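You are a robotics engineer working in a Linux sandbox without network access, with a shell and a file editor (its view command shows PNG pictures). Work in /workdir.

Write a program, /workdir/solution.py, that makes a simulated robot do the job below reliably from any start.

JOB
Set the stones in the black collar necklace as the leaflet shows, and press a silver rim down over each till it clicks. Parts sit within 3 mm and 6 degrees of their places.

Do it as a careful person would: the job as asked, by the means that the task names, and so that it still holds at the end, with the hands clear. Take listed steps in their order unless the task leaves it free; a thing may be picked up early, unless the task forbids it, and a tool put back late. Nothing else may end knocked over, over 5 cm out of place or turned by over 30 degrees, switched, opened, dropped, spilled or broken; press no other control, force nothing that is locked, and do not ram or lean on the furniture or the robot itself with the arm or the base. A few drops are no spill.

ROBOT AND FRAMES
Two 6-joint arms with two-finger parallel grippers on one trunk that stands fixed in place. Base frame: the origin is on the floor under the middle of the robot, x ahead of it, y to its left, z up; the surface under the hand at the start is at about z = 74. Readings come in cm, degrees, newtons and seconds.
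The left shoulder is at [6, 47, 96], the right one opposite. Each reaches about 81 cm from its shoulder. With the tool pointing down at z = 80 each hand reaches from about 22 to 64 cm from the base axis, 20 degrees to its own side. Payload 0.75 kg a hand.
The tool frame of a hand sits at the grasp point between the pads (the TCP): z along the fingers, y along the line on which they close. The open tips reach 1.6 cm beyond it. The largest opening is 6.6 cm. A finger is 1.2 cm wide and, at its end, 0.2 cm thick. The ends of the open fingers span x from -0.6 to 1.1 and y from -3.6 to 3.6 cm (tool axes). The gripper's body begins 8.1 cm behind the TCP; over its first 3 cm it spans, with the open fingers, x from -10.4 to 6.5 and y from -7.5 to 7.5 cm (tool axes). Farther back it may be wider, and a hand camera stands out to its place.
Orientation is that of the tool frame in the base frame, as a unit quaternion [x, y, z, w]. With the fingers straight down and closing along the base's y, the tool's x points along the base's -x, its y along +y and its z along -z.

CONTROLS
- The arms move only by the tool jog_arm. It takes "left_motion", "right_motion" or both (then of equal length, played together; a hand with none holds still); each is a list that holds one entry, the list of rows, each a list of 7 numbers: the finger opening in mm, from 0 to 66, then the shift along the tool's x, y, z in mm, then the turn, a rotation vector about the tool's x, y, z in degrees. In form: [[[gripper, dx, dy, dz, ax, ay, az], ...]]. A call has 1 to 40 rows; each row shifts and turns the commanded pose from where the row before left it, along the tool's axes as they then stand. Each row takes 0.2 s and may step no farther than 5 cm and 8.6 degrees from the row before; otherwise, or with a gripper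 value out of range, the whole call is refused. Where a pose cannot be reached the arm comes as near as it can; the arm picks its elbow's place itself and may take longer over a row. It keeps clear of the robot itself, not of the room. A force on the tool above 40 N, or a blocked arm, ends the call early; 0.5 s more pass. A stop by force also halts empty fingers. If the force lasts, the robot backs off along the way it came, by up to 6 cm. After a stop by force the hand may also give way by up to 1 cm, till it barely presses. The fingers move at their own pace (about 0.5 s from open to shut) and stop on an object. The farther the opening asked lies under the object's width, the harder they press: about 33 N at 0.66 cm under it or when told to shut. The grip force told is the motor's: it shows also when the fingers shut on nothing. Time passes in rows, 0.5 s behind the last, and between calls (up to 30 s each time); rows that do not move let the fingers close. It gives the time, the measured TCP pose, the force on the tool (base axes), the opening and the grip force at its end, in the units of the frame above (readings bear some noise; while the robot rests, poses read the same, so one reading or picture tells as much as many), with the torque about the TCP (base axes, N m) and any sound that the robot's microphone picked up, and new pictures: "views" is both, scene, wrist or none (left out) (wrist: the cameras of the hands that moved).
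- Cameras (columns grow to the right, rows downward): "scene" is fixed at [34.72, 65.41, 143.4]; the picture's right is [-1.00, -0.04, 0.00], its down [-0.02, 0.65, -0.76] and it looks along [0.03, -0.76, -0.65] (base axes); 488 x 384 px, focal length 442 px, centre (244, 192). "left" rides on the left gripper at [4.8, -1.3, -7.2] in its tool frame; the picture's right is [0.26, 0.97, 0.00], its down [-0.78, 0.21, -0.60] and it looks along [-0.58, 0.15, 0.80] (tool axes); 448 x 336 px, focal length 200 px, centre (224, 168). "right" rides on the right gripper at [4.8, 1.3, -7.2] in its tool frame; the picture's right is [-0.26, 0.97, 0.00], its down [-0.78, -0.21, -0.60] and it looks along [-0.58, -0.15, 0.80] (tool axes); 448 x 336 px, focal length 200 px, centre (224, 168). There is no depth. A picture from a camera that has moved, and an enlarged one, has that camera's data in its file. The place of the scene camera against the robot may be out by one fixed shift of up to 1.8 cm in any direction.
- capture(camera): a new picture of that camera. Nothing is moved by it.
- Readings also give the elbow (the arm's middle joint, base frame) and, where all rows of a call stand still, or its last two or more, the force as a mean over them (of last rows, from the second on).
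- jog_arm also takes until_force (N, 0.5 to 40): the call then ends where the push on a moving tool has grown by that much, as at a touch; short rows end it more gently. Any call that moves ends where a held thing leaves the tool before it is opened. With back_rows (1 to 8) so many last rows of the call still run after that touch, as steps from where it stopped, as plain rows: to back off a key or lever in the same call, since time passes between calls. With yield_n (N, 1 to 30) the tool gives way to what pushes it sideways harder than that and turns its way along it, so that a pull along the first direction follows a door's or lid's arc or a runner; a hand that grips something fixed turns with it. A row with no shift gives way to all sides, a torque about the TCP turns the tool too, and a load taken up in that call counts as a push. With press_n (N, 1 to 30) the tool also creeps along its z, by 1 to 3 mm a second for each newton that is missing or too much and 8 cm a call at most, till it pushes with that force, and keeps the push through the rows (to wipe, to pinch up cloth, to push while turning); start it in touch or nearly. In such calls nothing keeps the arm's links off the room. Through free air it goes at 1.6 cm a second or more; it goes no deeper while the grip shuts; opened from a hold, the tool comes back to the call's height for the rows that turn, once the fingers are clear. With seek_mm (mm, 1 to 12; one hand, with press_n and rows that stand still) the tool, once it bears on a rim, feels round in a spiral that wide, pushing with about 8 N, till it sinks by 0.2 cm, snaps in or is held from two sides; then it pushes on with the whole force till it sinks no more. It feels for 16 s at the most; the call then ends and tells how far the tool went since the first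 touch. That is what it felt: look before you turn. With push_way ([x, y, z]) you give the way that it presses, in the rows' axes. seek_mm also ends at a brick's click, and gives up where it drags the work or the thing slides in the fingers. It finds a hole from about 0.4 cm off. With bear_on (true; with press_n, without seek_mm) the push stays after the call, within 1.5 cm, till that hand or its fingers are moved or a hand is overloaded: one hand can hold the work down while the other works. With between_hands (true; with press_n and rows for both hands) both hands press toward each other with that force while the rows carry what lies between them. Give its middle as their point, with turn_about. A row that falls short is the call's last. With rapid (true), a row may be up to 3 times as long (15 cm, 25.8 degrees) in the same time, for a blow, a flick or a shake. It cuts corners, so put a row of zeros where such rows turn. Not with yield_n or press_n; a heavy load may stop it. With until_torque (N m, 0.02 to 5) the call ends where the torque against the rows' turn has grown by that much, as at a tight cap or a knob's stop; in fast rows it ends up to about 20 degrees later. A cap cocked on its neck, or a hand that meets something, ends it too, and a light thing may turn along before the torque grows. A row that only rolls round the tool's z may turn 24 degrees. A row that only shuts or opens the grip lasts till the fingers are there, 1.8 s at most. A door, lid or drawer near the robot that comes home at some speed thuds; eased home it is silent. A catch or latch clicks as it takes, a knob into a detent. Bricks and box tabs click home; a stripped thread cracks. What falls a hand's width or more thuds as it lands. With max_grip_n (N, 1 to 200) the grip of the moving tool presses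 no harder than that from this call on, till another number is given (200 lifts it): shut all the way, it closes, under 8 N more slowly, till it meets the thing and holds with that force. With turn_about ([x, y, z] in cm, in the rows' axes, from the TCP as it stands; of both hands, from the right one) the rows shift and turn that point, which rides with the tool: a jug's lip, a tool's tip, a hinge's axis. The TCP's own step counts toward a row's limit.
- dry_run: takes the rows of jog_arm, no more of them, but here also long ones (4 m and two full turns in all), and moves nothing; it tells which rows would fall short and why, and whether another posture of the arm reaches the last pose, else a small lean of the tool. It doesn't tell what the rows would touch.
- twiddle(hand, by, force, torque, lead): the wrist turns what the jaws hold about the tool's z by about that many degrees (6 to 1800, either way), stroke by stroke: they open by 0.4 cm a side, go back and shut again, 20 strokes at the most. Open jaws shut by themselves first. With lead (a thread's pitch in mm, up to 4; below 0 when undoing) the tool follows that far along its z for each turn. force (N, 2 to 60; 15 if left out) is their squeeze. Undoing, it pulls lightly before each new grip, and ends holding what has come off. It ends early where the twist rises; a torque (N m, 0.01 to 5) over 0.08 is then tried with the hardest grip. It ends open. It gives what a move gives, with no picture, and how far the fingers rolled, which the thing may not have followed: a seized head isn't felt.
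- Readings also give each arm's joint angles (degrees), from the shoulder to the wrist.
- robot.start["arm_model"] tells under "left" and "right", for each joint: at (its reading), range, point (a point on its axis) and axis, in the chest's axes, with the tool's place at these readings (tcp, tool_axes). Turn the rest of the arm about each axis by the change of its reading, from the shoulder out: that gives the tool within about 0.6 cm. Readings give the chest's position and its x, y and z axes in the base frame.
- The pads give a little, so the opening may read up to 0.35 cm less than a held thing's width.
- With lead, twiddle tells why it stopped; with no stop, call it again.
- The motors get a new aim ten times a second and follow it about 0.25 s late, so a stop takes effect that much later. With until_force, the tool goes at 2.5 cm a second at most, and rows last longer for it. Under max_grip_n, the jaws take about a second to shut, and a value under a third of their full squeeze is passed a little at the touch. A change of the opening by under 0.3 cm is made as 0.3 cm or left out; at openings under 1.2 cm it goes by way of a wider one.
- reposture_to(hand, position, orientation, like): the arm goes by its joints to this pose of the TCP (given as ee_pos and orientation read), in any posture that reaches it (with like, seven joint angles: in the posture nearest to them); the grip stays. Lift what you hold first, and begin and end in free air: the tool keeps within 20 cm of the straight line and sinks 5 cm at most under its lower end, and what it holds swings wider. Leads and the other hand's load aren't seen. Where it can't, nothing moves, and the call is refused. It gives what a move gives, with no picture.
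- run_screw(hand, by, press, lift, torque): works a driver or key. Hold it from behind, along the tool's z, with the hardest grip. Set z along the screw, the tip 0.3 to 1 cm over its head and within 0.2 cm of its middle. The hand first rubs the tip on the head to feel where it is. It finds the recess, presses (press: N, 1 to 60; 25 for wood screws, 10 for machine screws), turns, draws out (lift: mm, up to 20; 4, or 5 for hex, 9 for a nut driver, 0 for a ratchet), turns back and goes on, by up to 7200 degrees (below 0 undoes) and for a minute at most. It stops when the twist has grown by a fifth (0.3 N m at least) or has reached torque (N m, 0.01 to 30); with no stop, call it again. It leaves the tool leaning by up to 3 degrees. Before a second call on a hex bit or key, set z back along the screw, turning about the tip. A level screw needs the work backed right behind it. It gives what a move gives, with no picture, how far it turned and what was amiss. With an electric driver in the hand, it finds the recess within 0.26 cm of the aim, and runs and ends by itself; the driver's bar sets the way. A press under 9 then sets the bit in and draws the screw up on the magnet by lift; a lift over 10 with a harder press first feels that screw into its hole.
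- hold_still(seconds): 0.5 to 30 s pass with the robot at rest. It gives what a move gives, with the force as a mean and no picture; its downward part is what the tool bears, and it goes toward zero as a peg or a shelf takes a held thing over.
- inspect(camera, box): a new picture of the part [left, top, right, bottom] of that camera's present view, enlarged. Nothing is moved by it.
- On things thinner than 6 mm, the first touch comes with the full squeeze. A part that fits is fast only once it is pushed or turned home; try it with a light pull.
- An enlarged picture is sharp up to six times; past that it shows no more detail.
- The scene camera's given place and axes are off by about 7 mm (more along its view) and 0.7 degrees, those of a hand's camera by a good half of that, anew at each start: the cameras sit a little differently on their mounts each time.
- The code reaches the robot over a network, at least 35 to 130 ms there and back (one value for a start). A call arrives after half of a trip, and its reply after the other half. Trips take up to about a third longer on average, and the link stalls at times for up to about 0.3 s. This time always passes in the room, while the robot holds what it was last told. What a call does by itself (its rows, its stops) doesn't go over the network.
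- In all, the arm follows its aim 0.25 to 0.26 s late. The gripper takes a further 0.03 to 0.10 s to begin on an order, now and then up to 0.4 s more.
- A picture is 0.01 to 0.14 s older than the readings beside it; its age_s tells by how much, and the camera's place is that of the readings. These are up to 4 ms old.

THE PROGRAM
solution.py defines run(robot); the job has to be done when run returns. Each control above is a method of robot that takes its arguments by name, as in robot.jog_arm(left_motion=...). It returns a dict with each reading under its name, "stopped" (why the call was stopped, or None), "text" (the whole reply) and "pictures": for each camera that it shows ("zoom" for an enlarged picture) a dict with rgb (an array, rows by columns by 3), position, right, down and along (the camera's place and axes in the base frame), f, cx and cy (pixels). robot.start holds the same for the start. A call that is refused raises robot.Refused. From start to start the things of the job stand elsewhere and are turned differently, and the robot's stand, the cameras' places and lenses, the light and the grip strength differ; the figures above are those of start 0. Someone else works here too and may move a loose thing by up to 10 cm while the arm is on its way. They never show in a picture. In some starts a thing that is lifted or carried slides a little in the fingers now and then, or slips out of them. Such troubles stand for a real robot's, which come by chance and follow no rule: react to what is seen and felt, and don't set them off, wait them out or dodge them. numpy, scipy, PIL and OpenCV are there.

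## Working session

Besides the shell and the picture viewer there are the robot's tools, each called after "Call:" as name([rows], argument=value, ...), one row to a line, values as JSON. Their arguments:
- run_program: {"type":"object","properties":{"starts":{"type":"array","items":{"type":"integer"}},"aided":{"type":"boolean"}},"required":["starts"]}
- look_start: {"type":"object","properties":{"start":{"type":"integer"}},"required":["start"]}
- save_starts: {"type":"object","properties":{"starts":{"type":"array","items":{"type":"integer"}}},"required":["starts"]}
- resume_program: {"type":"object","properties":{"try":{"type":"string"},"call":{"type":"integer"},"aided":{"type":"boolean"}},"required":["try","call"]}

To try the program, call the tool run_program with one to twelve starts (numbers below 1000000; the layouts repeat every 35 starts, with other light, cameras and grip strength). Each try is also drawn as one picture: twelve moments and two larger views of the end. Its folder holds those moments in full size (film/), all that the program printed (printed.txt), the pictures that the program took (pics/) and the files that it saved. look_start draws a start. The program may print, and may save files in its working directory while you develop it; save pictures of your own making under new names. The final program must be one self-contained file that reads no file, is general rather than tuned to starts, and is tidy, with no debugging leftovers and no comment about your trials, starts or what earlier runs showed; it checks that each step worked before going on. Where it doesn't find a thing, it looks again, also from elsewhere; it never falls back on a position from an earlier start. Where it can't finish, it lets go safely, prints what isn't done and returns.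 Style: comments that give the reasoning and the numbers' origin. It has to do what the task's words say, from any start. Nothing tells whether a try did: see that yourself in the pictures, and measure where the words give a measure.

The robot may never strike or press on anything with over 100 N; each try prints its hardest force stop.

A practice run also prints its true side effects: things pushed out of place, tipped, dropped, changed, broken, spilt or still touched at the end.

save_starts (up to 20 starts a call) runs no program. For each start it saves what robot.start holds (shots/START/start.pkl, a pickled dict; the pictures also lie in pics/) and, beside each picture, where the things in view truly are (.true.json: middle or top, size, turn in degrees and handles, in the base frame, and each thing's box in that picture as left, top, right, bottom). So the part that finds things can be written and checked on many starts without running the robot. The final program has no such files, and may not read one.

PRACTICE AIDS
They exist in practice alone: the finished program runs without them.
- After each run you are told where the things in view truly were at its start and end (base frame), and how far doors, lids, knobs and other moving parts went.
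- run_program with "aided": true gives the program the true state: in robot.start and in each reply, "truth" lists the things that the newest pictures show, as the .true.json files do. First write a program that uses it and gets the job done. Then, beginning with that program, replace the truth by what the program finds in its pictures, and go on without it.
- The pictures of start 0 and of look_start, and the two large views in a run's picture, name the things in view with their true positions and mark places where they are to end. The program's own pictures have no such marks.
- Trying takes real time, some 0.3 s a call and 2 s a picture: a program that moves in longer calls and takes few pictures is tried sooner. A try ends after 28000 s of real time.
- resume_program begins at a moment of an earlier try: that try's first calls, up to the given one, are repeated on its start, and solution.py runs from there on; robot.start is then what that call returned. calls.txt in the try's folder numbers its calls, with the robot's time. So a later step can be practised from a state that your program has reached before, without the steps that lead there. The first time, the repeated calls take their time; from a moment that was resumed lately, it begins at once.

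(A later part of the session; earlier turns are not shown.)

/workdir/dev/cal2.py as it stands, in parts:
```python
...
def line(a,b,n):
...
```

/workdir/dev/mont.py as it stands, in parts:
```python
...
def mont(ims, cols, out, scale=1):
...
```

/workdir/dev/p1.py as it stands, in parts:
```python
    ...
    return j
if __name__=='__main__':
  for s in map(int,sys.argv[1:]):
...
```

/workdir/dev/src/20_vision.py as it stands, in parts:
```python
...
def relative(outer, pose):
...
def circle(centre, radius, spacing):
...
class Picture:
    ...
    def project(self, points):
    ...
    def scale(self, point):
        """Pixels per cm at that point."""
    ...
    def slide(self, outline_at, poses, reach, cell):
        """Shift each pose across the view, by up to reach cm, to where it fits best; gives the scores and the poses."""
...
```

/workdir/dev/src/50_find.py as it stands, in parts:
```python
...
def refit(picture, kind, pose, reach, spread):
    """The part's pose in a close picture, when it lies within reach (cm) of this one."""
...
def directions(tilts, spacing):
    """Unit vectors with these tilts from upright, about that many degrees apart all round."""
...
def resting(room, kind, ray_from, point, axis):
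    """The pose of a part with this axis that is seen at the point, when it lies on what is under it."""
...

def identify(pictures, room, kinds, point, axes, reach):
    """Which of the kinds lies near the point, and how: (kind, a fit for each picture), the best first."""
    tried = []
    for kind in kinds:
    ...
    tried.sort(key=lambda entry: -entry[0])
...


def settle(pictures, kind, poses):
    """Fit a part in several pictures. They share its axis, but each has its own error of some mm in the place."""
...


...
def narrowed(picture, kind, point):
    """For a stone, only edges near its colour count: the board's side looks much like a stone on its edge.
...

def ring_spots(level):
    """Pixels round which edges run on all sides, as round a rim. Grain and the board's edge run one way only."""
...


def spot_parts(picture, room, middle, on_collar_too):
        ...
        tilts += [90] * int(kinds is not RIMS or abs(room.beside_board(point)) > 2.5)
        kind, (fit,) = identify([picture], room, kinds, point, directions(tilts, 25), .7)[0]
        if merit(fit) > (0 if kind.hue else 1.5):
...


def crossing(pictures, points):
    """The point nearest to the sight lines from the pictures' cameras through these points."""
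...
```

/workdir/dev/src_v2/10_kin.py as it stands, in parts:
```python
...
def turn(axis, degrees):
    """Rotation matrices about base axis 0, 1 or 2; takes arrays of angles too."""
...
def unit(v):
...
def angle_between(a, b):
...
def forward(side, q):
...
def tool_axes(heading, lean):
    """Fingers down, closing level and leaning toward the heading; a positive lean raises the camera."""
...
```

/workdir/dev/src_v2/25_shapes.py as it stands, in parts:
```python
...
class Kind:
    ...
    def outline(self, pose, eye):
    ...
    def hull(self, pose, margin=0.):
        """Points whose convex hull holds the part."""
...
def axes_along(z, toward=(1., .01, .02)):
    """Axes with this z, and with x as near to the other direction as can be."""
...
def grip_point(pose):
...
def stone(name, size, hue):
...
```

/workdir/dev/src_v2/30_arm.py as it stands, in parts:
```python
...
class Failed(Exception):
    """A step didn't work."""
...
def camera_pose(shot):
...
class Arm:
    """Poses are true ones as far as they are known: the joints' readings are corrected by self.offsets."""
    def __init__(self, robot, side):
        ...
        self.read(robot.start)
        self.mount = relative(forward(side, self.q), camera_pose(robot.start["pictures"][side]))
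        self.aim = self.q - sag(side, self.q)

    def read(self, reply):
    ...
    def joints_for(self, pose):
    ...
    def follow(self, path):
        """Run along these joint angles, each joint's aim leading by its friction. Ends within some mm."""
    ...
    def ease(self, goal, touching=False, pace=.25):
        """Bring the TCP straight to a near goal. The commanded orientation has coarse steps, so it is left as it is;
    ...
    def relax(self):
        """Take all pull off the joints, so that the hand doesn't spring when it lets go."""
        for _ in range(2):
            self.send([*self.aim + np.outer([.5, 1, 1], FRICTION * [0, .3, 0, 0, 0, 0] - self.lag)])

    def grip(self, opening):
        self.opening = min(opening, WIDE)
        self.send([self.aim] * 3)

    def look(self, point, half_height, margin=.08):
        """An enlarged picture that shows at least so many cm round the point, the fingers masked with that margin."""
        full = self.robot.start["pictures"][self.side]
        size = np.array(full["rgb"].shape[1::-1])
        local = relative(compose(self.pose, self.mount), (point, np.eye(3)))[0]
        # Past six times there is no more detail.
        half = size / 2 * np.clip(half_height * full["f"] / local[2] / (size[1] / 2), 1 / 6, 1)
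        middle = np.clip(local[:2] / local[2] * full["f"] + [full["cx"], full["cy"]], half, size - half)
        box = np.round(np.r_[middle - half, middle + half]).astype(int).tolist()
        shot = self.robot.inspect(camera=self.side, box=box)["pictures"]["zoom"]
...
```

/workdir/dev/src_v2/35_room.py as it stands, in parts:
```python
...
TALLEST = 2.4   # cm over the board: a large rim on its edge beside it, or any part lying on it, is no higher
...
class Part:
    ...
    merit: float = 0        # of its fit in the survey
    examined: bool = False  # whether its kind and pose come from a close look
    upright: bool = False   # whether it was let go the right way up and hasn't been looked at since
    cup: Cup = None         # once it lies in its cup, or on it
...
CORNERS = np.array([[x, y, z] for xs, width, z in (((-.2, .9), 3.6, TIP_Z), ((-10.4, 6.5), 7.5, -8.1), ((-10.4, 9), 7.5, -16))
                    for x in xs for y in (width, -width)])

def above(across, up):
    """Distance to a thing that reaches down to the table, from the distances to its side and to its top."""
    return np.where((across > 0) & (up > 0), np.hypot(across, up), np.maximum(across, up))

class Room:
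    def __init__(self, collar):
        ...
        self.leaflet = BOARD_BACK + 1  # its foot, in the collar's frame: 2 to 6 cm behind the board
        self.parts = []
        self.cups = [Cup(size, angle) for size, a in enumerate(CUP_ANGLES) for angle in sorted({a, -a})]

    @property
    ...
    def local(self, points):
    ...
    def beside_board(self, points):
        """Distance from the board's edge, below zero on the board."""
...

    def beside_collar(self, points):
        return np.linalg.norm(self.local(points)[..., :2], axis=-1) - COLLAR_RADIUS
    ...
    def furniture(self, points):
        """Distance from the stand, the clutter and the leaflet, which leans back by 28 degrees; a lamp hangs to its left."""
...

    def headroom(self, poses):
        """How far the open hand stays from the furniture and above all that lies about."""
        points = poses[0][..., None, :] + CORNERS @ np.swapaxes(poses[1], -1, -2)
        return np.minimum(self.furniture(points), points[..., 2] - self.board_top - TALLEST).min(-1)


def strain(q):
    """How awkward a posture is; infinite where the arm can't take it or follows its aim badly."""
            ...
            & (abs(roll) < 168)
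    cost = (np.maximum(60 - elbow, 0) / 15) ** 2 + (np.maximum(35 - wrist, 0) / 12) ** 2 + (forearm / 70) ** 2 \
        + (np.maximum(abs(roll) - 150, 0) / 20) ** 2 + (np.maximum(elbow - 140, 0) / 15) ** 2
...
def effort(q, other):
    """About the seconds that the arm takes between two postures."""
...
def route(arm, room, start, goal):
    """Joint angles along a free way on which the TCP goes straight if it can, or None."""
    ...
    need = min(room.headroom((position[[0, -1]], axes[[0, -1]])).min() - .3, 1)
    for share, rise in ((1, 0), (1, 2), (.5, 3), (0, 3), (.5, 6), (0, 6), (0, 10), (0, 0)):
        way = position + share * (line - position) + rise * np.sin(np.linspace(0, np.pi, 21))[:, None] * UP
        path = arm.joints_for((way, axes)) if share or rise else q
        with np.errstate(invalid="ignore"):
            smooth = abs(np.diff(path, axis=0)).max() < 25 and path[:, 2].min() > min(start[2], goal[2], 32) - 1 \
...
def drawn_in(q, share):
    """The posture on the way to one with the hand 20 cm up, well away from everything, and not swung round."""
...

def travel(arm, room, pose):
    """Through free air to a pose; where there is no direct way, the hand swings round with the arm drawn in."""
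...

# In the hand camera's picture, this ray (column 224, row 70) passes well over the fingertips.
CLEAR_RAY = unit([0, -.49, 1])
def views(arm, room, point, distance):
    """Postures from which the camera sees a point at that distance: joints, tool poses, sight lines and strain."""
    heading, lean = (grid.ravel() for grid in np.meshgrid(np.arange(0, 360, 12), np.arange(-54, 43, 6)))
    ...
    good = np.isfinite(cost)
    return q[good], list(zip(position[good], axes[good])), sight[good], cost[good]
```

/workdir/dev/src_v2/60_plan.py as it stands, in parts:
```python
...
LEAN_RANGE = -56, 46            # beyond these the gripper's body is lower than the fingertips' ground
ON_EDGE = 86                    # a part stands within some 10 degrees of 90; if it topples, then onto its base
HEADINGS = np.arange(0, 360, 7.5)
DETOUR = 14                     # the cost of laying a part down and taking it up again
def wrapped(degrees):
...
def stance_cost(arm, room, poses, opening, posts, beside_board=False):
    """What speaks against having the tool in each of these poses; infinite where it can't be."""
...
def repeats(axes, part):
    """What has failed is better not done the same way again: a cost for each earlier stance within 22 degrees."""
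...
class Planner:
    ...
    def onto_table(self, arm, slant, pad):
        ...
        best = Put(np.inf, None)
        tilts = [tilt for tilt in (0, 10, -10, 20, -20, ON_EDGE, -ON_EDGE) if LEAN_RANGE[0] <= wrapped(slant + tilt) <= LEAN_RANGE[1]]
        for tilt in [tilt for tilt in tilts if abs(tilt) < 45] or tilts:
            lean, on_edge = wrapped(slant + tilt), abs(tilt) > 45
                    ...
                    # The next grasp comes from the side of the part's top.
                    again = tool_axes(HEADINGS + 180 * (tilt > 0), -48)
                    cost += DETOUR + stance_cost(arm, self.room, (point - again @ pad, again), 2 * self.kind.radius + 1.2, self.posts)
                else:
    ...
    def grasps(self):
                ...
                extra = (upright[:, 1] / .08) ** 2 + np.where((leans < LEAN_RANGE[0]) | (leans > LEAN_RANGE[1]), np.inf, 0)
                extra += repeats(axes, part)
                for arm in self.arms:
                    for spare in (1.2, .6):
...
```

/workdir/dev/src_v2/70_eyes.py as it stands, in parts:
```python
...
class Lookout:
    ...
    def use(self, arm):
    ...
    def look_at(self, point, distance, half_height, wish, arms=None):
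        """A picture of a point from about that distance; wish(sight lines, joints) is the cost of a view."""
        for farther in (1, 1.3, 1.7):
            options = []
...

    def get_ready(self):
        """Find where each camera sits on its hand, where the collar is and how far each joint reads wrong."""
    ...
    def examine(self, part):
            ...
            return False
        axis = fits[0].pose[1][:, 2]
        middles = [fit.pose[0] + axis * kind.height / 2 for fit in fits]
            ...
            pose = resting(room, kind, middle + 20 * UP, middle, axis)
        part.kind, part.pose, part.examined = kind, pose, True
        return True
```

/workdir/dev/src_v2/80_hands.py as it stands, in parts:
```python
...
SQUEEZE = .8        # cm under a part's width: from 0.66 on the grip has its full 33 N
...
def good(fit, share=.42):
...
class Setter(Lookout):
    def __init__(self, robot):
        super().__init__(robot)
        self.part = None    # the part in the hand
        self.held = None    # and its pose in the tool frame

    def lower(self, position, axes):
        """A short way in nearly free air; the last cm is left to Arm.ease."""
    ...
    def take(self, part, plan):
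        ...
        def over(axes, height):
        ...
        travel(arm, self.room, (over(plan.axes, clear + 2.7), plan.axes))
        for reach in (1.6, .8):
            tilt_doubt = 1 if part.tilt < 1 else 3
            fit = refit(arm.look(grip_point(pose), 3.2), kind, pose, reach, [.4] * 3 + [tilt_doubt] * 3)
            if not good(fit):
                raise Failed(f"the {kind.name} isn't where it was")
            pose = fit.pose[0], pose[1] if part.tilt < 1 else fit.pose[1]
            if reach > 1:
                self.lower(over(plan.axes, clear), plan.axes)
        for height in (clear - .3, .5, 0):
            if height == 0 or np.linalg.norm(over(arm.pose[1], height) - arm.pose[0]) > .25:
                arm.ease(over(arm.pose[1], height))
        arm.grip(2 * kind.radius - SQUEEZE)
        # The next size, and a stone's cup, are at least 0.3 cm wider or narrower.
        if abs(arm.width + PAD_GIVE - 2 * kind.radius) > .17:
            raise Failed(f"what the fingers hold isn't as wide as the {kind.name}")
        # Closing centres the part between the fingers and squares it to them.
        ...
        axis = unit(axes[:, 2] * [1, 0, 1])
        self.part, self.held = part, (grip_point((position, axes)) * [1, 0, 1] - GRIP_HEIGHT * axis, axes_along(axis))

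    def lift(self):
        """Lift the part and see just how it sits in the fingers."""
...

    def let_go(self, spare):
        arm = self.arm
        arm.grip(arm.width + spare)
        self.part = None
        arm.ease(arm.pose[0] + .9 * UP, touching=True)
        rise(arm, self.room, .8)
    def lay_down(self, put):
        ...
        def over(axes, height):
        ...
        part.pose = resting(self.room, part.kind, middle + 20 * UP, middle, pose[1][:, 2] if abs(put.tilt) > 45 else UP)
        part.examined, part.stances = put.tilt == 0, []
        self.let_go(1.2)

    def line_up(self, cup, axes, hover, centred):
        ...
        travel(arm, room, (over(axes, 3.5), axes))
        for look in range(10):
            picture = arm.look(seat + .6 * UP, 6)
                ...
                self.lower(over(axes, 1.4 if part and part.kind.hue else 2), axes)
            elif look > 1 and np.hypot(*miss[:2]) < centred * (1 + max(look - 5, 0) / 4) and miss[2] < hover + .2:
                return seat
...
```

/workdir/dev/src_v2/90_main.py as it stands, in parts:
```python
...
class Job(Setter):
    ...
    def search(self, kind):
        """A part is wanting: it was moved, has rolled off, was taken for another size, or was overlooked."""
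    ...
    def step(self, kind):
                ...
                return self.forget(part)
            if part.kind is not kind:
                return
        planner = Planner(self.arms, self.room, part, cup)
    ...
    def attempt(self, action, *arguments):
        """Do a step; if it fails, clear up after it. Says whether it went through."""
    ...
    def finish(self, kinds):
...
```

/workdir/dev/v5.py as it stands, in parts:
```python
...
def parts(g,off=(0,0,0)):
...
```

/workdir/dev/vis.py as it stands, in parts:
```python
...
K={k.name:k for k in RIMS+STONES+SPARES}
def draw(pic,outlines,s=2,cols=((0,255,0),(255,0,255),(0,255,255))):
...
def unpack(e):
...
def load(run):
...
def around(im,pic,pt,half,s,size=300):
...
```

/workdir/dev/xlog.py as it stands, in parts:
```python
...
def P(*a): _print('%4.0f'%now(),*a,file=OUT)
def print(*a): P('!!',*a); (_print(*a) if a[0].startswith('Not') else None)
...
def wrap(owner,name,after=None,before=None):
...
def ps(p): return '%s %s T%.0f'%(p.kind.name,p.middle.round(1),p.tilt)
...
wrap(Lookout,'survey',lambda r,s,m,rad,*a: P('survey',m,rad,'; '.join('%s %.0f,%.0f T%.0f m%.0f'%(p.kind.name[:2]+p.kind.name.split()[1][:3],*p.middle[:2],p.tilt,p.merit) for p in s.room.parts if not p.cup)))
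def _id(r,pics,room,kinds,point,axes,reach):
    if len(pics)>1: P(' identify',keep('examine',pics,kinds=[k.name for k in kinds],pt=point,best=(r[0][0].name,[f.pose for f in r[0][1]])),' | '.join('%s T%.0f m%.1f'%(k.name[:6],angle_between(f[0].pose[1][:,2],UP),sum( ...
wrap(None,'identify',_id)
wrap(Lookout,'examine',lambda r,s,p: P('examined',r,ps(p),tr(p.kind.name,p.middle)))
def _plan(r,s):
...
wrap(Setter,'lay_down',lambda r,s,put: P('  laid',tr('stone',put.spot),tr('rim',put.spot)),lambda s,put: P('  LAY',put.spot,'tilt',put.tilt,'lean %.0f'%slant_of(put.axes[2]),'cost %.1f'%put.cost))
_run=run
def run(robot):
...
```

View /workdir/dev/m.png

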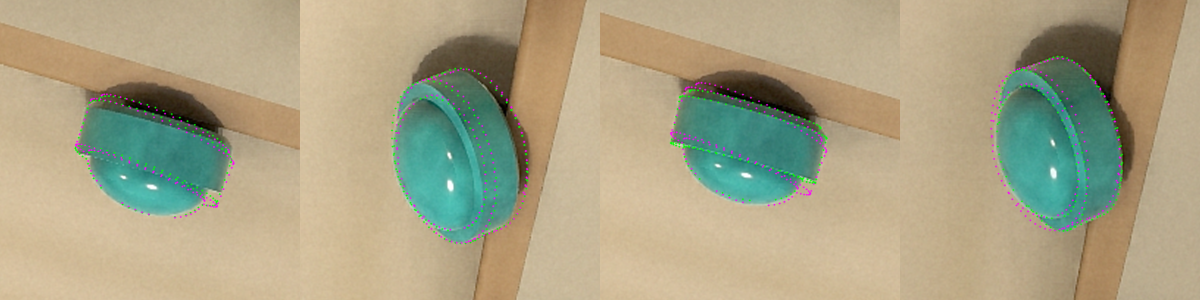

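```bash
cd /workdir/dev; python3 - <<'E'
def sub(f,a,b,n=1):
    s=open('src/'+f).read(); assert s.count(a)>=1,(f,a); open('src/'+f,'w').write(s.replace(a,b) if n==0 else s.replace(a,b,n))
s=open('src/50_find.py').read()
a=s.index('def identify('); b=s.index('def settle(')
s=s[:a]+'''def identify(pictures, room, kinds, point, axes, reach, count):
    """Which of the kinds lies near the point, and how. So many unlike guesses are fitted; gives (kind, a fit for each
    picture) for each, the best first."""
    if abs(room.beside_board(point)) < 3:
        # A part that leans on the board's edge is tilted square to it.
        axes = np.vstack([axes, axes_along(UP, room.off_board(point)) @ turn(1, np.r_[15:66:5, -160:-114:9])[:, :, 2].T @ np.eye(17)
                          ][:1] + [turn(1, np.r_[15:66:5, -160:-114:9])[:, :, 2] @ axes_along(UP, room.off_board(point)).T])
    tried = []
    for kind in kinds:
        merits, poses = zip(*[picture.slide(lambda pose: kind.outline(pose, picture.pose[0]),
                                            [resting(room, kind, picture.pose[0], point, axis) for axis in axes],
                                            reach, max(1, round(.08 * picture.scale(point)))) for picture in pictures])
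        for axis, total, *found in zip(axes, sum(merits), *poses):
            length = sum(kind.outline(pose, picture.pose[0])[2].sum() for picture, pose in zip(pictures, found))
            tried.append((total - PEN * length, kind, axis, found))
    best = []
    for _, kind, axis, poses in sorted(tried, key=lambda entry: -entry[0]):
        if len(best) < count and all(kind is not other or angle_between(axis, theirs) > 22 for other, theirs, _ in best):
            best.append((kind, axis, [resting(room, kind, picture.pose[0], pose[0] + axis * kind.height / 2, axis)
                                      for picture, pose in zip(pictures, poses)]))
    return sorted([(kind, settle(pictures, kind, poses)) for kind, _, poses in best], key=lambda entry: -sum(map(merit, entry[1])))
PEN=.2


'''+s[b:]
s=s.replace('''        axes = np.vstack([axes, axes_along(UP, room.off_board(point)) @ turn(1, np.r_[15:66:5, -160:-114:9])[:, :, 2].T @ np.eye(17)
                          ][:1] + [turn(1, np.r_[15:66:5, -160:-114:9])[:, :, 2] @ axes_along(UP, room.off_board(point)).T])
''','''        leaning = turn(1, np.r_[15:66:5, -160:-114:9])[:, :, 2] @ axes_along(UP, room.off_board(point)).T
        axes = np.vstack([axes, leaning[leaning[:, 2] > axes[:, 2].min() - .01]])
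''')
s=s.replace("directions(tilts, 25), .7)[0]","directions(tilts, 25), .7, 4)[0]")
open('src/50_find.py','w').write(s)
sub('35_room.py','''    def beside_collar(''','''    def off_board(self, point):
        """The way out over the board's nearest edge."""
        way = self.local(point)[:2] - BOARD_MIDDLE
        edge = np.argmax(abs(way) - BOARD_HALF)
        return np.sign(way[edge]) * self.collar[1][:, edge]

    def beside_collar(''')
E
cat > c2.py <<'E'
# benchmark of the two-view identification on logged examine pictures
import sys,glob,re,time,pickle
from vis import *
import core
def cases():
    out=[]
    for d in sorted(glob.glob('/workdir/runs/0[2-9]*/log.pkl')):
        if d.split('/')[3][:3]<'023': continue
        try: lines=open(d.replace('log.pkl','out.txt')).read().split('\n'); L=pickle.load(open(d,'rb'))
        except Exception: continue
        for a,b in zip(lines,lines[1:]):
            m=re.search(r'identify #(\d+)',a); t=re.findall(r'<(\w+) \[([-\d., ]+)\] T(\d+)>',b)
            if m and 'examined' in b and len(t)==1 and 'best' in L[int(m[1])]:
                e=L[int(m[1])]
                if Room(e['collar']).beside_collar(np.array(eval(t[0][1])))>0: out.append((d.split('/')[3]+'#'+m[1],e,t[0][0],eval(t[0][1]),int(t[0][2])))
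    return out
if __name__=='__main__':
    C=cases(); print(len(C)); part=int(sys.argv[1]); core.PEN=float(sys.argv[2]); bad=0; t0=time.time(); rs=[]
    for name,e,size,pos,tilt in C[part::2]:
        pics=[unpack(p) for p in e['pics']]; room=Room(e['collar']); kinds=[K[k] for k in e['kinds']]
        pics=[narrowed(p,kinds[0],e['pt']) for p in pics]
        r=identify(pics,room,kinds,e['pt'],directions(range(0,181,15),15),1.8,12)
        k,f=r[0]; T=angle_between(f[0].pose[1][:,2],UP); ratio=sum(x.matched for x in f)/sum(x.length for x in f); rs.append(ratio)
        ok=k.name.startswith(size) and abs(T-tilt)<15
        rival=[x for x in r if x[0] is not k or angle_between(x[1][0].pose[1][:,2],f[0].pose[1][:,2])>20]
        if not ok or ratio<.5 or sum(map(merit,f))-sum(map(merit,rival[0][1]))<1.2:
            print('OK ' if ok else 'BAD',name,size,tilt,'off %.1f |'%np.linalg.norm((pos-e['pt'])[:2]),' | '.join('%s T%.0f m%.1f d%.1f'%(k.name[:12],angle_between(f[0].pose[1][:,2],UP),sum(map(merit,f)),np.linalg.norm(f[0].pose[0]-f[1].pose[0])) for k,f in r[:1]+rival[:1]),'r%.2f'%ratio,flush=True)
    print('time',time.time()-t0,np.percentile(rs,[5,25,50]))
E
(python3 c2.py 0 .2 > o1.txt &  python3 c2.py 1 .2 > o2.txt; wait); cat o1.txt o2.txt
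```

```text
209
OK  024_start0#186 small 0 off 1.9 | small red st T12 m2.4 d0.1 | small red st T178 m1.3 d0.1 r0.50
OK  024_start0#699 large 23 off 0.8 | large rim T20 m0.1 d0.7 | tiny rim T155 m-2.6 d1.3 r0.40
OK  024_start12#353 medium 0 off 0.2 | medium rim T2 m3.3 d1.7 | large rim T179 m0.5 d1.8 r0.47
OK  024_start12#357 medium 0 off 0.6 | medium rim T2 m-0.5 d1.8 | small rim T12 m-3.5 d1.1 r0.39
OK  024_start12#361 medium 0 off 0.6 | medium rim T3 m-2.1 d1.3 | small rim T14 m-4.0 d1.0 r0.36
BAD 024_start12#365 medium 0 off 0.6 | small rim T10 m-2.9 d1.1 | medium rim T3 m-3.7 d1.6 r0.33
BAD 024_start12#369 medium 0 off 0.6 | small rim T10 m-1.7 d1.0 | tiny rim T165 m-4.5 d1.0 r0.36
OK  024_start12#373 medium 0 off 0.6 | medium rim T4 m-2.8 d1.5 | small rim T14 m-3.1 d0.9 r0.34
BAD 024_start12#377 medium 0 off 0.6 | small rim T12 m-2.1 d1.1 | tiny rim T13 m-2.6 d1.3 r0.35
BAD 024_start12#381 medium 0 off 0.6 | small rim T11 m-1.6 d0.8 | medium rim T4 m-1.7 d1.3 r0.36
OK  024_start12#385 medium 0 off 0.6 | medium rim T5 m-2.9 d1.6 | small rim T87 m-3.2 d2.3 r0.34
OK  024_start12#389 medium 0 off 0.6 | medium rim T1 m-0.9 d1.5 | small rim T11 m-1.5 d1.0 r0.38
BAD 024_start13#1344 tiny 0 off 0.4 | tiny blue st T171 m0.2 d0.4 | tiny blue st T157 m-0.8 d0.6 r0.41
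BAD 024_start13#1419 tiny 0 off 0.9 | small rim T179 m1.7 d1.3 | small rim T2 m1.4 d1.4 r0.44
BAD 025_start12#224 tiny 180 off 1.9 | tiny rim T164 m2.6 d0.3 | tiny rim T35 m0.1 d1.2 r0.46
OK  025_start13#63 medium 0 off 0.4 | medium teal  T1 m8.6 d0.5 | medium teal  T179 m8.0 d0.2 r0.68
OK  025_start13#182 medium 0 off 1.6 | medium rim T1 m0.6 d0.3 | small rim T16 m-3.6 d1.0 r0.41
OK  025_start33#126 medium 0 off 1.0 | medium rim T6 m2.0 d0.2 | small rim T11 m-0.6 d0.6 r0.44
time 194.258061170578 [0.361 0.613 0.73 ]
209
BAD 024_start0#695 large 23 off 0.4 | medium rim T19 m-1.2 d1.5 | small rim T167 m-4.3 d1.0 r0.37
OK  024_start12#63 medium 180 off 1.2 | medium teal  T165 m-0.1 d0.6 | medium teal  T168 m-0.6 d0.4 r0.40
OK  024_start12#222 tiny 167 off 0.4 | tiny blue st T168 m8.8 d0.1 | tiny blue st T12 m7.7 d0.1 r0.79
OK  024_start12#236 tiny 167 off 0.3 | tiny blue st T167 m7.7 d0.0 | tiny blue st T13 m6.7 d0.1 r0.72
BAD 024_start12#257 tiny 0 off 0.8 | tiny blue st T179 m4.6 d0.9 | tiny blue st T27 m2.9 d0.7 r0.60
OK  024_start12#355 medium 0 off 0.6 | medium rim T2 m-2.6 d1.5 | small rim T12 m-2.7 d1.1 r0.35
BAD 024_start12#359 medium 0 off 0.6 | small rim T13 m-2.4 d1.1 | medium rim T2 m-4.4 d1.6 r0.34
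OK  024_start12#363 medium 0 off 0.6 | medium rim T2 m1.3 d1.4 | tiny rim T13 m-2.9 d1.4 r0.43
OK  024_start12#367 medium 0 off 0.6 | medium rim T2 m-0.9 d1.6 | small rim T10 m-2.0 d0.9 r0.38
OK  024_start12#371 medium 0 off 0.6 | medium rim T3 m-2.6 d1.4 | small rim T9 m-3.2 d0.8 r0.35
OK  024_start12#375 medium 0 off 0.6 | medium rim T1 m2.0 d1.5 | small rim T10 m-1.6 d1.0 r0.44
OK  024_start12#379 medium 0 off 0.6 | medium rim T2 m-0.5 d1.5 | small rim T10 m-1.0 d1.0 r0.39
OK  024_start12#383 medium 0 off 0.6 | medium rim T3 m-1.8 d1.5 | tiny rim T13 m-2.6 d1.2 r0.36
BAD 024_start12#387 medium 0 off 0.6 | medium rim T90 m-2.3 d2.7 | small rim T13 m-4.2 d0.9 r0.34
OK  024_start12#391 medium 0 off 0.6 | medium rim T4 m-1.5 d1.3 | tiny rim T91 m-2.0 d1.9 r0.37
OK  024_start13#1427 tiny 0 off 0.5 | tiny rim T1 m-1.4 d0.9 | tiny rim T40 m-2.6 d0.6 r0.36
OK  025_start12#200 tiny 0 off 1.0 | tiny rim T9 m1.6 d0.4 | tiny rim T14 m-2.5 d0.3 r0.44
BAD 025_start12#236 tiny 180 off 2.1 | tiny rim T22 m0.3 d0.6 | tiny rim T147 m-0.1 d0.5 r0.41
BAD 025_start12#248 tiny 180 off 2.1 | small rim T165 m-3.8 d0.2 | medium rim T148 m-4.2 d0.3 r0.32
BAD 025_start12#266 tiny 180 off 1.7 | tiny rim T33 m3.4 d0.3 | tiny rim T164 m1.7 d0.3 r0.49
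OK  025_start12#271 tiny 180 off 1.6 | tiny rim T169 m2.2 d0.4 | tiny rim T165 m1.6 d0.3 r0.46
OK  025_start13#114 tiny 0 off 0.6 | tiny blue st T1 m6.8 d0.3 | tiny blue st T179 m5.7 d0.2 r0.71
BAD 025_start13#198 medium 180 off 2.3 | tiny rim T74 m-5.4 d3.8 | small rim T74 m-7.0 d3.5 r0.24
time 192.9209005832672 [0.348 0.591 0.714]
```

```bash
cd /workdir/dev; cat > c4.py <<'E'
import sys
from c2 import *
from mont import mont
C={c[0]:c for c in cases()}; ims=[]
for n in sys.argv[1:]:
    name,e,size,pos,tilt=C[n]
    pics=[unpack(p) for p in e['pics']]; room=Room(e['collar']); kinds=[K[k] for k in e['kinds']]
    pics=[narrowed(p,kinds[0],e['pt']) for p in pics]
    r=identify(pics,room,kinds,e['pt'],directions(range(0,181,15),15),1.8,12); k,f=r[0]
    print(n,size,pos,tilt,'pt',e['pt'],'beside',room.beside_board(e['pt']).round(1),room.beside_board(np.array(pos)).round(1),[x.pose[0] for x in f],crossing(pics,[x.pose[0]+x.pose[1][:,2]*k.height/2 for x in f]))
    for p,x in zip(pics,f):
        im=around(draw(p,[k.outline(x.pose,p.pose[0])],2),p,e['pt'],3.6,2,250); cv2.putText(im,n[2:],(3,14),0,.45,(255,255,0),1); ims.append(im)
mont(ims,4,'m.png',1)
E
python3 c4.py 024_start12#365 024_start0#695 025_start12#236 024_start13#1419 024_start12#257 024_start13#1344
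```

```text
024_start12#365 medium (63.2, -23.4, 75.5) 0 pt [ 63.02  -23.99   74.461] beside 3.4 2.8 [array([ 63.883, -23.822,  74.379]), array([ 63.516, -24.869,  74.303])] [ 63.07  -24.306  75.645]
024_start0#695 large (40.2, -34.6, 75.1) 23 pt [ 40.448 -34.968  74.979] beside -2.2 -2.5 [array([ 40.596, -34.201,  75.434]), array([ 41.014, -35.458,  74.732])] [ 40.643 -35.214  74.717]
025_start12#236 tiny (49.1, -18.0, 75.5) 180 pt [ 49.963 -19.932  76.372] beside -7.9 -7.1 [array([ 49.093, -18.677,  75.242]), array([ 49.311, -18.503,  75.719])] [ 49.072 -18.599  75.938]
024_start13#1419 tiny (59.4, -14.1, 75.5) 0 pt [ 60.108 -14.631  74.146] beside 3.4 2.7 [array([ 60.517, -14.788,  74.55 ]), array([ 59.935, -13.593,  74.579])] [ 59.651 -14.548  75.188]
024_start12#257 tiny (50.3, 3.9, 76.5) 0 pt [50.197  3.124 75.682] beside -5.9 -5.7 [array([50.968,  3.637, 76.268]), array([50.387,  3.538, 77.005])] [50.369  3.553 76.43 ]
024_start13#1344 tiny (42.6, -13.3, 75.6) 0 pt [ 42.24  -13.237  74.25 ] beside -9.5 -9.8 [array([ 42.847, -13.411,  75.979]), array([ 43.024, -13.094,  76.233])] [ 42.938 -13.565  75.27 ]
```

View /workdir/dev/m.png

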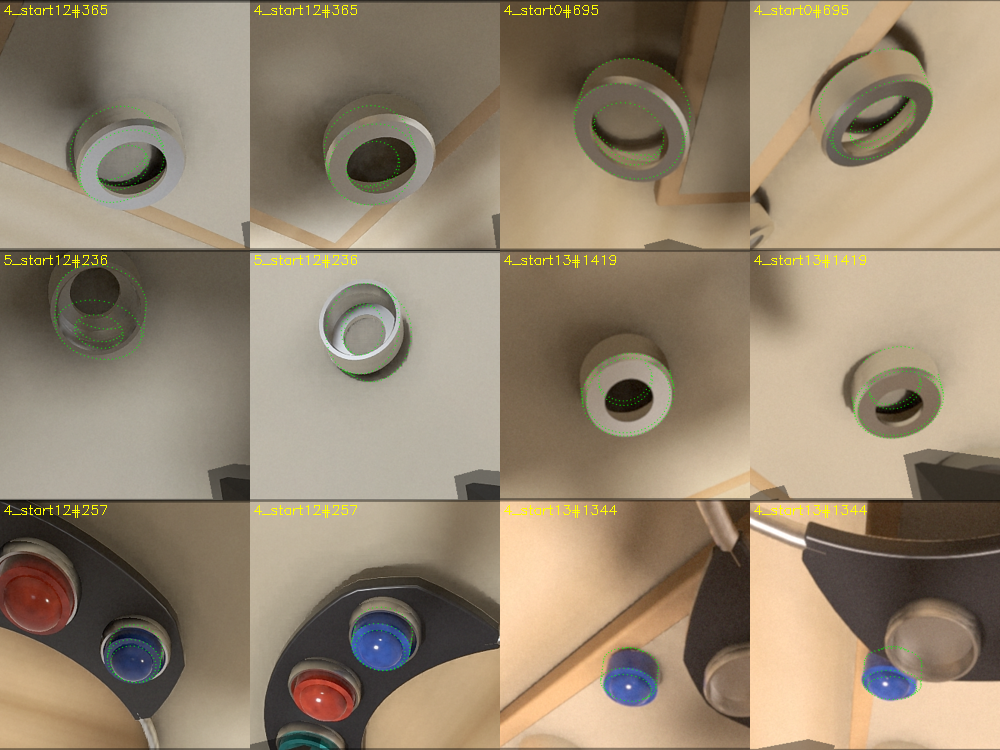

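```bash
cd /workdir/dev; cat > c5.py <<'E'
import sys
from c2 import *
from mont import mont
def glint(picture,kind,pose):
    scale=picture.scale(pose[0]); white=picture.smooth.min(2)
    n=2*int(.2*scale)+1
    spots=cv2.morphologyEx(white,cv2.MORPH_TOPHAT,np.ones((n,n)))
    inside=np.zeros_like(picture.free); 
    cv2.circle(inside,tuple(np.round(picture.project(pose[0]+pose[1][:,2]*kind.height*.6)).astype(int)),int((kind.radius-.3)*scale),1,-1)
    return (spots*inside).max()
ims=[]; up=[]; dn=[]
for name,e,size,pos,tilt in cases():
    k=K[e['best'][0]]
    if not k.hue or np.linalg.norm((pos-e['pt'])[:2])>1.5: continue
    pics=[unpack(p) for p in e['pics']]; g=[glint(p,k,x) for p,x in zip(pics,e['best'][1])]
    if tilt<20: up.append(g)
    if tilt>150: dn.append(g)
    if tilt>150 or (tilt<20 and min(g)<40):
        for p,x,v in zip(pics,e['best'][1],g):
            im=around((255*(p.rgb/255.)**.75).astype(np.uint8),p,grip_point(x),1.8,1,150); cv2.putText(im,'T%d %d'%(tilt,v),(3,14),0,.45,(255,255,0),1); ims.append(im)
print(np.sort(np.max(up,1))[:20],np.sort(np.min(up,1))[:20],len(up)); print(np.array(dn))
mont(ims[:36],6,'m.png',1)
E
python3 c5.py
```

```text
[ 31.841 151.285 156.363 156.825 156.971 160.308 161.705 162.114 163.726 164.889 165.03  166.606 169.097 170.826 170.948 173.843 176.157 176.56  178.833 180.141] [  9.559  14.068  45.446  56.769  77.369  82.186 124.328 132.73  138.031 139.849 140.806 142.542 143.142 143.393 144.26  144.427 146.421 148.592 149.154 149.178] 80
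[[10.138  8.069]
 [16.853 11.761]
 [13.957 17.67 ]
 [14.335 15.494]
 [14.744 17.02 ]
 [14.36  17.585]
 [13.956 17.107]
 [ 8.912 15.666]
 [20.506 14.015]
 [13.594  8.484]
 [13.731  9.141]
 [ 8.563 17.173]
 [18.912 57.856]
 [29.237 40.871]
 [11.554  8.412]
 [11.619  9.911]
 [11.85  12.113]]
```

View /workdir/dev/m.png

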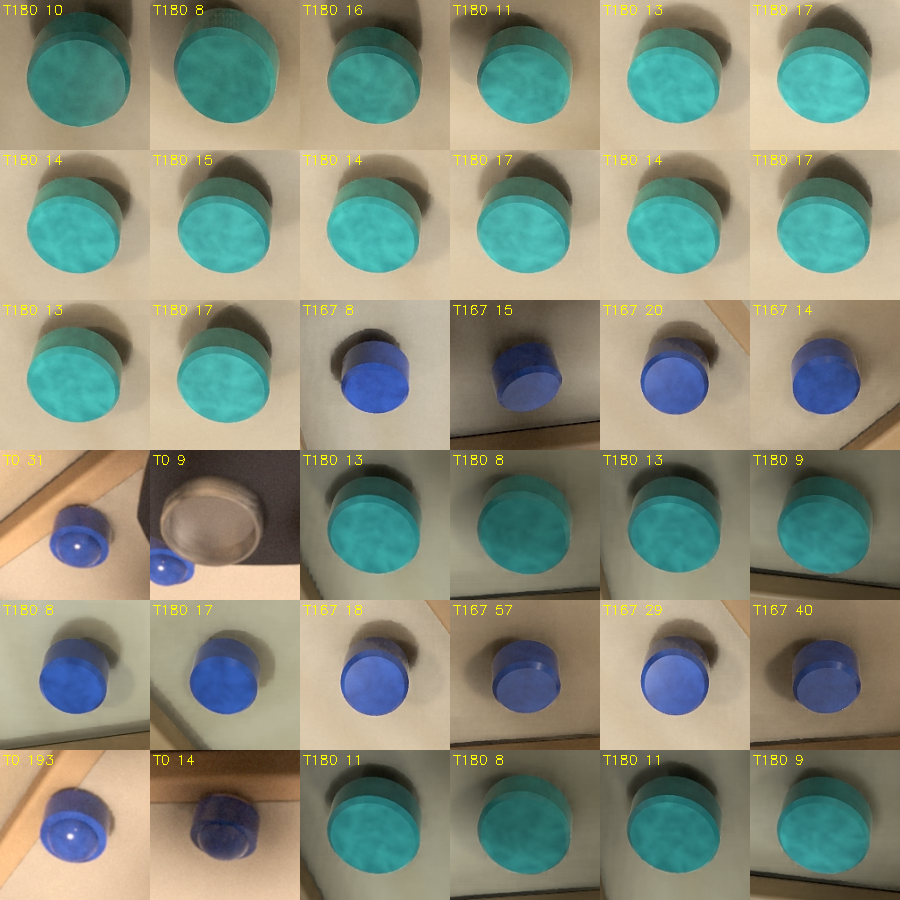

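```bash
cd /workdir/dev; cat > ed.py <<'E'
def sub(f,a,b,n=1):
    f='src/'+f if f[0].isdigit() else f
    s=open(f).read(); assert s.count(a)>=1,(f,a); open(f,'w').write(s.replace(a,b) if n==0 else s.replace(a,b,n))
def between(f,a,b,new):
    f='src/'+f if f[0].isdigit() else f
    s=open(f).read(); i=s.index(a); j=s.index(b,i) if b else len(s); open(f,'w').write(s[:i]+new+s[j:])
E
python3 - <<'E'
from ed import *
sub('50_find.py','PEN=.2\n','')
sub('50_find.py','''            length = sum(kind.outline(pose, picture.pose[0])[2].sum() for picture, pose in zip(pictures, found))
            tried.append((total - PEN * length, kind, axis, found))''','''            # A long outline gathers more by chance.
            length = sum(kind.outline(pose, picture.pose[0])[2].sum() for picture, pose in zip(pictures, found))
            tried.append((total - .2 * length, kind, axis, found))''')
sub('50_find.py','''def ring_spots(''','''def glints(picture, kind, pose):
    """Whether a lamp is mirrored in the stone. Such a spot stands out by over 120 on a dome, by under 60 on a base."""
    scale = picture.scale(pose[0])
    spots = cv2.morphologyEx(picture.smooth.min(2), cv2.MORPH_TOPHAT, np.ones((2 * int(.2 * scale) + 1,) * 2))
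    middle = tuple(int(round(u)) for u in picture.project(pose[0] + .6 * kind.height * pose[1][:, 2]))
    return (spots * cv2.circle(np.zeros_like(picture.free), middle, int((kind.radius - .3) * scale), 1, -1)).max() > 85


def ring_spots(''')

# ---- arm
sub('30_arm.py','''        self.mount = relative(forward(side, self.q), camera_pose(robot.start["pictures"][side]))
''','''        self.full_view = robot.start["pictures"][side]
        self.mount = relative(forward(side, self.q), camera_pose(self.full_view))
''')
sub('30_arm.py','full = self.robot.start["pictures"][self.side]','full = self.full_view')

# ---- room
between('35_room.py','    def headroom(','def strain(','''    def headroom(self, poses):
        """How far the open hand and its load stay from the furniture and above all that lies about."""
        points = poses[0][..., None, :] + np.vstack([CORNERS, self.load]) @ np.swapaxes(poses[1], -1, -2)
        return np.minimum(self.furniture(points), points[..., 2] - self.board_top - TALLEST).min(-1)


''')
sub('35_room.py','''        self.parts = []
''','''        self.parts = []
        self.load = NO_LOAD  # points round the part that is carried, in the tool frame
''')
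sub('35_room.py','''

def above(across''','''NO_LOAD = np.zeros((0, 3))


def above(across''')
sub('35_room.py','(np.maximum(60 - elbow, 0) / 15) ** 2','(np.maximum(60 - elbow, 0) / 11) ** 2')
sub('35_room.py','''    for share, rise in ((1, 0), (1, 2), (.5, 3), (0, 3), (.5, 6), (0, 6), (0, 10), (0, 0)):
        way = position + share * (line - position) + rise * np.sin(np.linspace(0, np.pi, 21))[:, None] * UP
        path = arm.joints_for((way, axes)) if share or rise else q
''','''    # On the way the hand may be a cm lower than it is told, so a low way is arched.
    least = min(.25 * np.linalg.norm(line[-1, :2] - line[0, :2]), max(2.5 - need, 0))
    for share, arch in ((1, least), (1, 3), (.5, 3), (0, 3), (.5, 6), (0, 6), (0, 10), (1, 0), (0, 0)):
        way = position + share * (line - position) + arch * np.sin(np.linspace(0, np.pi, 21))[:, None] * UP
        path = arm.joints_for((way, axes)) if share or arch else q
''')
between('35_room.py','def travel(',"# In the hand camera's",'''def way_to(arm, room, goal):
    """A free way to these joint angles, or None; where there is no direct one, the arm swings round drawn in."""
    for share in (0, .3, .6, 1) if np.isfinite(goal).all() else ():
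        stops = [arm.q, drawn_in(arm.q, share), drawn_in(goal, share), goal] if share else [arm.q, goal]
        legs = [route(arm, room, a, b) for a, b in zip(stops, stops[1:])]
        if all(leg is not None for leg in legs):
            return np.vstack(legs)
    return None


def travel(arm, room, pose):
    rise(arm, room, .3)
    path = way_to(arm, room, arm.joints_for(pose))
    if path is None:
        raise Failed("no free way")
    arm.follow(path)


def rise(arm, room, clearance=1.):
    """Straight up till the hand is over all that lies about; at full stretch also a little toward the shoulder."""
    for _ in range(3):
        position, axes = arm.pose
        height = room.board_top + TALLEST + clearance - (position + np.vstack([CORNERS, room.load]) @ axes.T)[:, 2].min()
        if height < .4:
            return
        inward = unit((SHOULDER[arm.side] - position) * [1, 1, 0])
        for slant in (0, .2, .5, 1):
            path = arm.joints_for((position + np.outer([.3, .6, 1], (height + .3) * (UP + slant * inward)), axes))
            if np.isfinite(path).all() and (path[:, 2] > 25).all():
                arm.follow(path)
                break


''')
sub('35_room.py','''"""Postures from which the camera sees a point at that distance: joints, tool poses, sight lines and strain."""''','''"""Postures from which the camera sees a point at that distance: joints, sight lines and strain."""''')
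sub('35_room.py','return q[good], list(zip(position[good], axes[good])), sight[good], cost[good]','return q[good], sight[good], cost[good]')

# ---- eyes
between('70_eyes.py','        for farther in (1, 1.3, 1.7):','    def get_ready','''        rise(self.arm, self.room, .3)
        for farther in (1, 1.3, 1.7):
            options = []
            for arm in arms or self.arms:
                q, sight, cost = views(arm, self.room, point, distance * farther)
                if len(q):
                    cost = cost + wish(sight, q) + .3 * effort(q, arm.q) + 2.5 * (arm is not self.arm)
                    options += [(cost[i], arm, q[i]) for i in np.argsort(cost)[:6]]
            for _, arm, goal in sorted(options, key=lambda option: option[0]):
                path = way_to(arm, self.room, goal)
                if path is not None:
                    self.use(arm)
                    arm.follow(path)
                    return arm.look(point, half_height, .15)
        raise Failed("no view")

''')
between('70_eyes.py','        for _ in range(2):\n            pictures.append','        axis = fits[0].pose','''        for _ in range(2):
            picture = self.look_at(point, 16, 3.6, slanting, [self.arm] if pictures else None)
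            pictures.append(narrowed(picture, part.kind, point))
            if (pictures[-1].heeded * picture.free).sum() < (1.5 * part.kind.radius * picture.scale(point)) ** 2:
                return False
        kinds = [part.kind] if part.kind.hue else RIMS
        tilts, part.upright = range(0, 46 if part.upright else 181, 15), False
        guesses = identify(pictures, room, kinds, point, directions(tilts, 15), 1.8, 12)
        # Either way up a stone has much the same outline, but only its dome glints.
        domed = sum((2 if glints(picture, part.kind, fit.pose) else -1.2) * unit(picture.pose[0] - point)
                    for picture, fit in zip(pictures, guesses[0][1])) * bool(part.kind.hue)
        kind, fits = max(guesses, key=lambda guess: sum(map(merit, guess[1])) + .6 * domed @ guess[1][0].pose[1][:, 2])
        share = sum(fit.matched for fit in fits) / (sum(fit.length for fit in fits) + 1e-9)
        if share < .4 or sum(fit.length for fit in fits) < 10:
            return False
''')
sub('70_eyes.py','''        part.kind, part.pose, part.examined = kind, pose, True
''','''        # A poor fit at the picture's border only tells where to look.
        part.kind, part.pose, part.examined = kind, pose, share > (.45 if np.linalg.norm((middle - point)[:2]) < 1 else .6)
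        part.doubts += not part.examined
        if part.doubts > 2:
            part.doubts = 0
            return False
''')
sub('35_room.py','''    upright: bool''','''    doubts: int = 0         # how many close looks have left them open
    upright: bool''')
sub('90_main.py','''            if part.kind is not kind:
''','''            if part.kind is not kind or not part.examined:
''')

# ---- plan
sub('60_plan.py','ON_EDGE = 86                    # a part stands within some 10 degrees of 90; if it topples, then onto its base',
 'ON_EDGE = 93                    # a part is top-heavy: from under 87 degrees it rocks over, from over 99 it falls')
sub('60_plan.py','''        tilts = [tilt for tilt in (0, 10, -10, 20, -20, ON_EDGE, -ON_EDGE) if LEAN_RANGE[0] <= wrapped(slant + tilt) <= LEAN_RANGE[1]]
''','''        tilts = [tilt for size in (0, 10, 20, ON_EDGE, ON_EDGE + 4) for tilt in {size, -size}
                 if LEAN_RANGE[0] <= wrapped(slant + tilt) <= LEAN_RANGE[1]]
''')
sub('60_plan.py','''                    again = tool_axes(HEADINGS + 180 * (tilt > 0), -48)
                    cost += DETOUR + stance_cost(''','''                    again = tool_axes(HEADINGS + 180 * (tilt < 0), 36)
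                    cost += DETOUR + abs(tilt) - ON_EDGE + stance_cost(''')
sub('60_plan.py','''                extra += repeats(axes, part)
''','''                # From a low camera the part's distance is unsure, and caught off its middle it is squeezed out.
                extra += repeats(axes, part) + (max(-lean - 15, 0) / 8) ** 2
''')

# ---- hands
between('80_hands.py','        for reach in (1.6, .8):','        arm.grip(2 * kind.radius - SQUEEZE)','''        for reach in (1.6, .8):
            picture = narrowed(arm.look(grip_point(pose), 3.2), kind, pose[0])
            fit = refit(picture, kind, pose, reach, [.4] * 3 + [1 if part.tilt < 1 else 3] * 3)
            # The two pictures agree within 0.1 cm or so, unless one of the fits is wrong.
            if not good(fit) or (reach < 1 and np.linalg.norm((fit.pose[0] - pose[0])[:2]) > .45):
                raise Failed(f"the {kind.name} isn't where it was")
            pose = fit.pose[0], pose[1] if part.tilt < 1 else fit.pose[1]
            if reach > 1:
                self.lower(over(plan.axes, clear), plan.axes)
        for height, within in ((clear - .3, .25), (.5, .25), (0, 0), (0, .2)):
            if np.linalg.norm(over(arm.pose[1], height) - arm.pose[0]) > within:
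                arm.ease(over(arm.pose[1], height))
        if arm.pose[0][2] > over(arm.pose[1], .4)[2]:
            raise Failed(f"the fingers don't get down beside the {kind.name}")
''')
sub('80_hands.py','''        self.part, self.held = part, (grip_point((position, axes)) * [1, 0, 1] - GRIP_HEIGHT * axis, axes_along(axis))
''','''        self.part, self.held = part, (grip_point((position, axes)) * [1, 0, 1] - GRIP_HEIGHT * axis, axes_along(axis))
        self.room.load = kind.hull(self.held)
''')
sub('80_hands.py','''    def let_go(self, spare):
        arm = self.arm
        arm.grip(arm.width + spare)
        self.part = None
''','''    def release(self, spare):
        self.part, self.room.load = None, NO_LOAD
        self.arm.grip(self.arm.width + spare)

    def let_go(self, spare):
        arm = self.arm
        self.release(spare)
''')
sub('80_hands.py','''            self.part = None
            arm.grip(arm.width + .5)
''','''            self.release(.5)
''')
sub('90_main.py','''            self.part = None
            self.room.parts.remove(part)''','''            self.release(1)
            self.room.parts.remove(part)''')
sub('80_hands.py','for look in range(10):','for look in range(14):')
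sub('80_hands.py','centred * (1 + max(look - 5, 0) / 4)','centred * np.clip((look - 1) / 4, 1, 2)')
sub('80_hands.py','''        part.examined, part.stances = put.tilt == 0, []
''','''        part.stances = []
''')
E
python3 - <<'E'
import sys; sys.path.insert(0,'/workdir/dev')
import os; os.chdir('/workdir/dev')
from ed import *
sub('xlog.py',"def _id(r,pics,room,kinds,point,axes,reach):","def _id(r,pics,room,kinds,point,axes,reach,count):")
sub('xlog.py',"for k,f in r),*map","for k,f in r[:3]),*map")
sub('xlog.py',"P('examined',r,ps(p),","P('examined',r,p.examined,ps(p),")
between('xlog.py','_run=run',None,'''wrap(None,'way_to',lambda r,arm,room,goal: r is None and P('  NOWAY',arm.side,arm.q,goal,'head',room.headroom(arm.pose).round(2),room.headroom(forward(arm.side,goal+arm.offsets)).round(2),'leaflet',room.leaflet,'off',arm.offsets))
import io,base64
KINDS={k.name:k for k in STONES+SPARES+RIMS}; STATES={}
def snapshot(s,*a):
    class Pk(pickle.Pickler):
        def persistent_id(self,o): return o.name if isinstance(o,Kind) else 'robot' if o is s.robot else None
    def slim(d): return {k:v for k,v in d.items() if k not in('reply','full_view')}|dict(reply=dict(time=d['reply']['time']),full_view={k:v for k,v in d['full_view'].items() if k!='rgb'})
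    f=io.BytesIO(); Pk(f).dump(dict(arms=[slim(a.__dict__) for a in s.arms],arm=s.arms.index(s.arm),room=s.room.__dict__|dict(cups=[c.__dict__ for c in s.room.cups],parts=[p.__dict__|dict(cup=p.cup and s.room.cups.index(p.cup)) for p in s.room.parts]),lost=s.lost_at))
    STATES[CALLS[0]]=f.getvalue(); P('STEP call',CALLS[0])
def restore(robot,blob):
    class Up(pickle.Unpickler):
        def persistent_load(self,n): return robot if n=='robot' else KINDS[n]
    d=Up(io.BytesIO(base64.b64decode(blob))).load(); s=Job.__new__(Job); JOB[0]=s; s.robot=robot; s.arms=[]
    for a in d['arms']:
        arm=Arm.__new__(Arm); arm.__dict__.update(a); arm.full_view['rgb']=np.zeros((336,448,3)); s.arms.append(arm)
    s.arm=s.arms[d['arm']]; s.room=room=Room(d['room']['collar']); room.leaflet=d['room']['leaflet']
    room.parts=[Part(**p|dict(cup=None if p['cup'] is None else room.cups[p['cup']])) for p in d['room']['parts']]
    s.part=s.held=None; s.lost_at=d['lost']; return s
wrap(Job,'step',None,snapshot)
CALLS=[0]; RESUME=None
class Counting:
    def __init__(s,r): s.r=r; s.start=r.start; s.Refused=r.Refused
    def __getattr__(s,n):
        def f(**k):
            CALLS[0]+=1; return getattr(s.r,n)(**k)
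        return f
_run=run
def go_on(job):
    job.finish(STONES+RIMS); job.attempt(job.clear_hands)
def run(robot):
    robot=Counting(robot)
    try:
        if RESUME: CALLS[0]=RESUME[0]; go_on(restore(robot,RESUME[1]))
        else: _run(robot)
        P('END')
    except Abort: P('ABORT'); _print('abort')
    except BaseException: P(traceback.format_exc()); raise
    finally: pickle.dump(LOG,open('log.pkl','wb')); pickle.dump(STATES,open('states.pkl','wb'))
''')
open('mkres.py','w').write('''import sys,pickle,base64,glob
d=glob.glob(f'/workdir/runs/*{sys.argv[1]}')[-1]; n=int(sys.argv[2]); S=pickle.load(open(d+'/states.pkl','rb'))
open('xres.py','w').write('RESUME=%d,%r\\n'%(n,base64.b64encode(S[n])))
''')
E
grep -n "examined" src/*.py | cut -c1-170; python3 p1.py 12 31 21 10 2>&1 | cut -c1-600; head -5 ../runs/025_start12/calls.txt | cut -c1-150
```

```text
src/35_room.py:22:    examined: bool = False  # whether its kind and pose come from a close look
src/70_eyes.py:124:                if not other.examined and (bool(part.kind.hue), part.merit) > (bool(other.kind.hue), other.merit):
src/70_eyes.py:169:        part.kind, part.pose, part.examined = kind, pose, share > (.45 if np.linalg.norm((middle - point)[:2]) < 1 else .6)
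src/70_eyes.py:170:        part.doubts += not part.examined
src/80_hands.py:66:        part.examined = False
src/90_main.py:24:                      key=lambda part: (not (part.examined or part.stances), -part.merit))
src/90_main.py:38:        doubtful = [part for part in self.loose(RIMS) if not part.examined and not kind.hue]
src/90_main.py:72:        if not part.examined:
src/90_main.py:75:            if part.kind is not kind or not part.examined:
src/90_main.py:80:            part.examined = False
Traceback (most recent call last):
  File "/workdir/dev/p1.py", line 31, in <module>
    travel(type('A',(),dict(side=b.arm.side,q=b.arm.q,offsets=b.arm.offsets,joints_for=b.arm.joints_for,follow=lambda x:0)),room,(grip_point(p.pose)-b.axes@b.pad+4.2*UP,b.axes))
    ~~~~~~^^^^^^^^^^^^^^^^^^^^^^^^^^^^^^^^^^^^^^^^^^^^^^^^^^^^^^^^^^^^^^^^^^^^^^^^^^^^^^^^^^^^^^^^^^^^^^^^^^^^^^^^^^^^^^^^^^^^^^^^^^^^^^^^^^^^^^^^^^^^^^^^^^^^^^^^^^^^^^^^^^^^^^^
  File "/workdir/dev/src/35_room.py", line 211, in travel
    rise(arm, room, .3)
    ~~~~^^^^^^^^^^^^^^^
  File "/workdir/dev/src/35_room.py", line 221, in rise
    position, axes = arm.pose
                     ^^^^^^^^
AttributeError: type object 'A' has no attribute 'pose'
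1 1.8 s reposture_to
2 3.6 s reposture_to
3 5.1 s jog_arm
4 5.3 s inspect
5 6.7 s jog_arm
```

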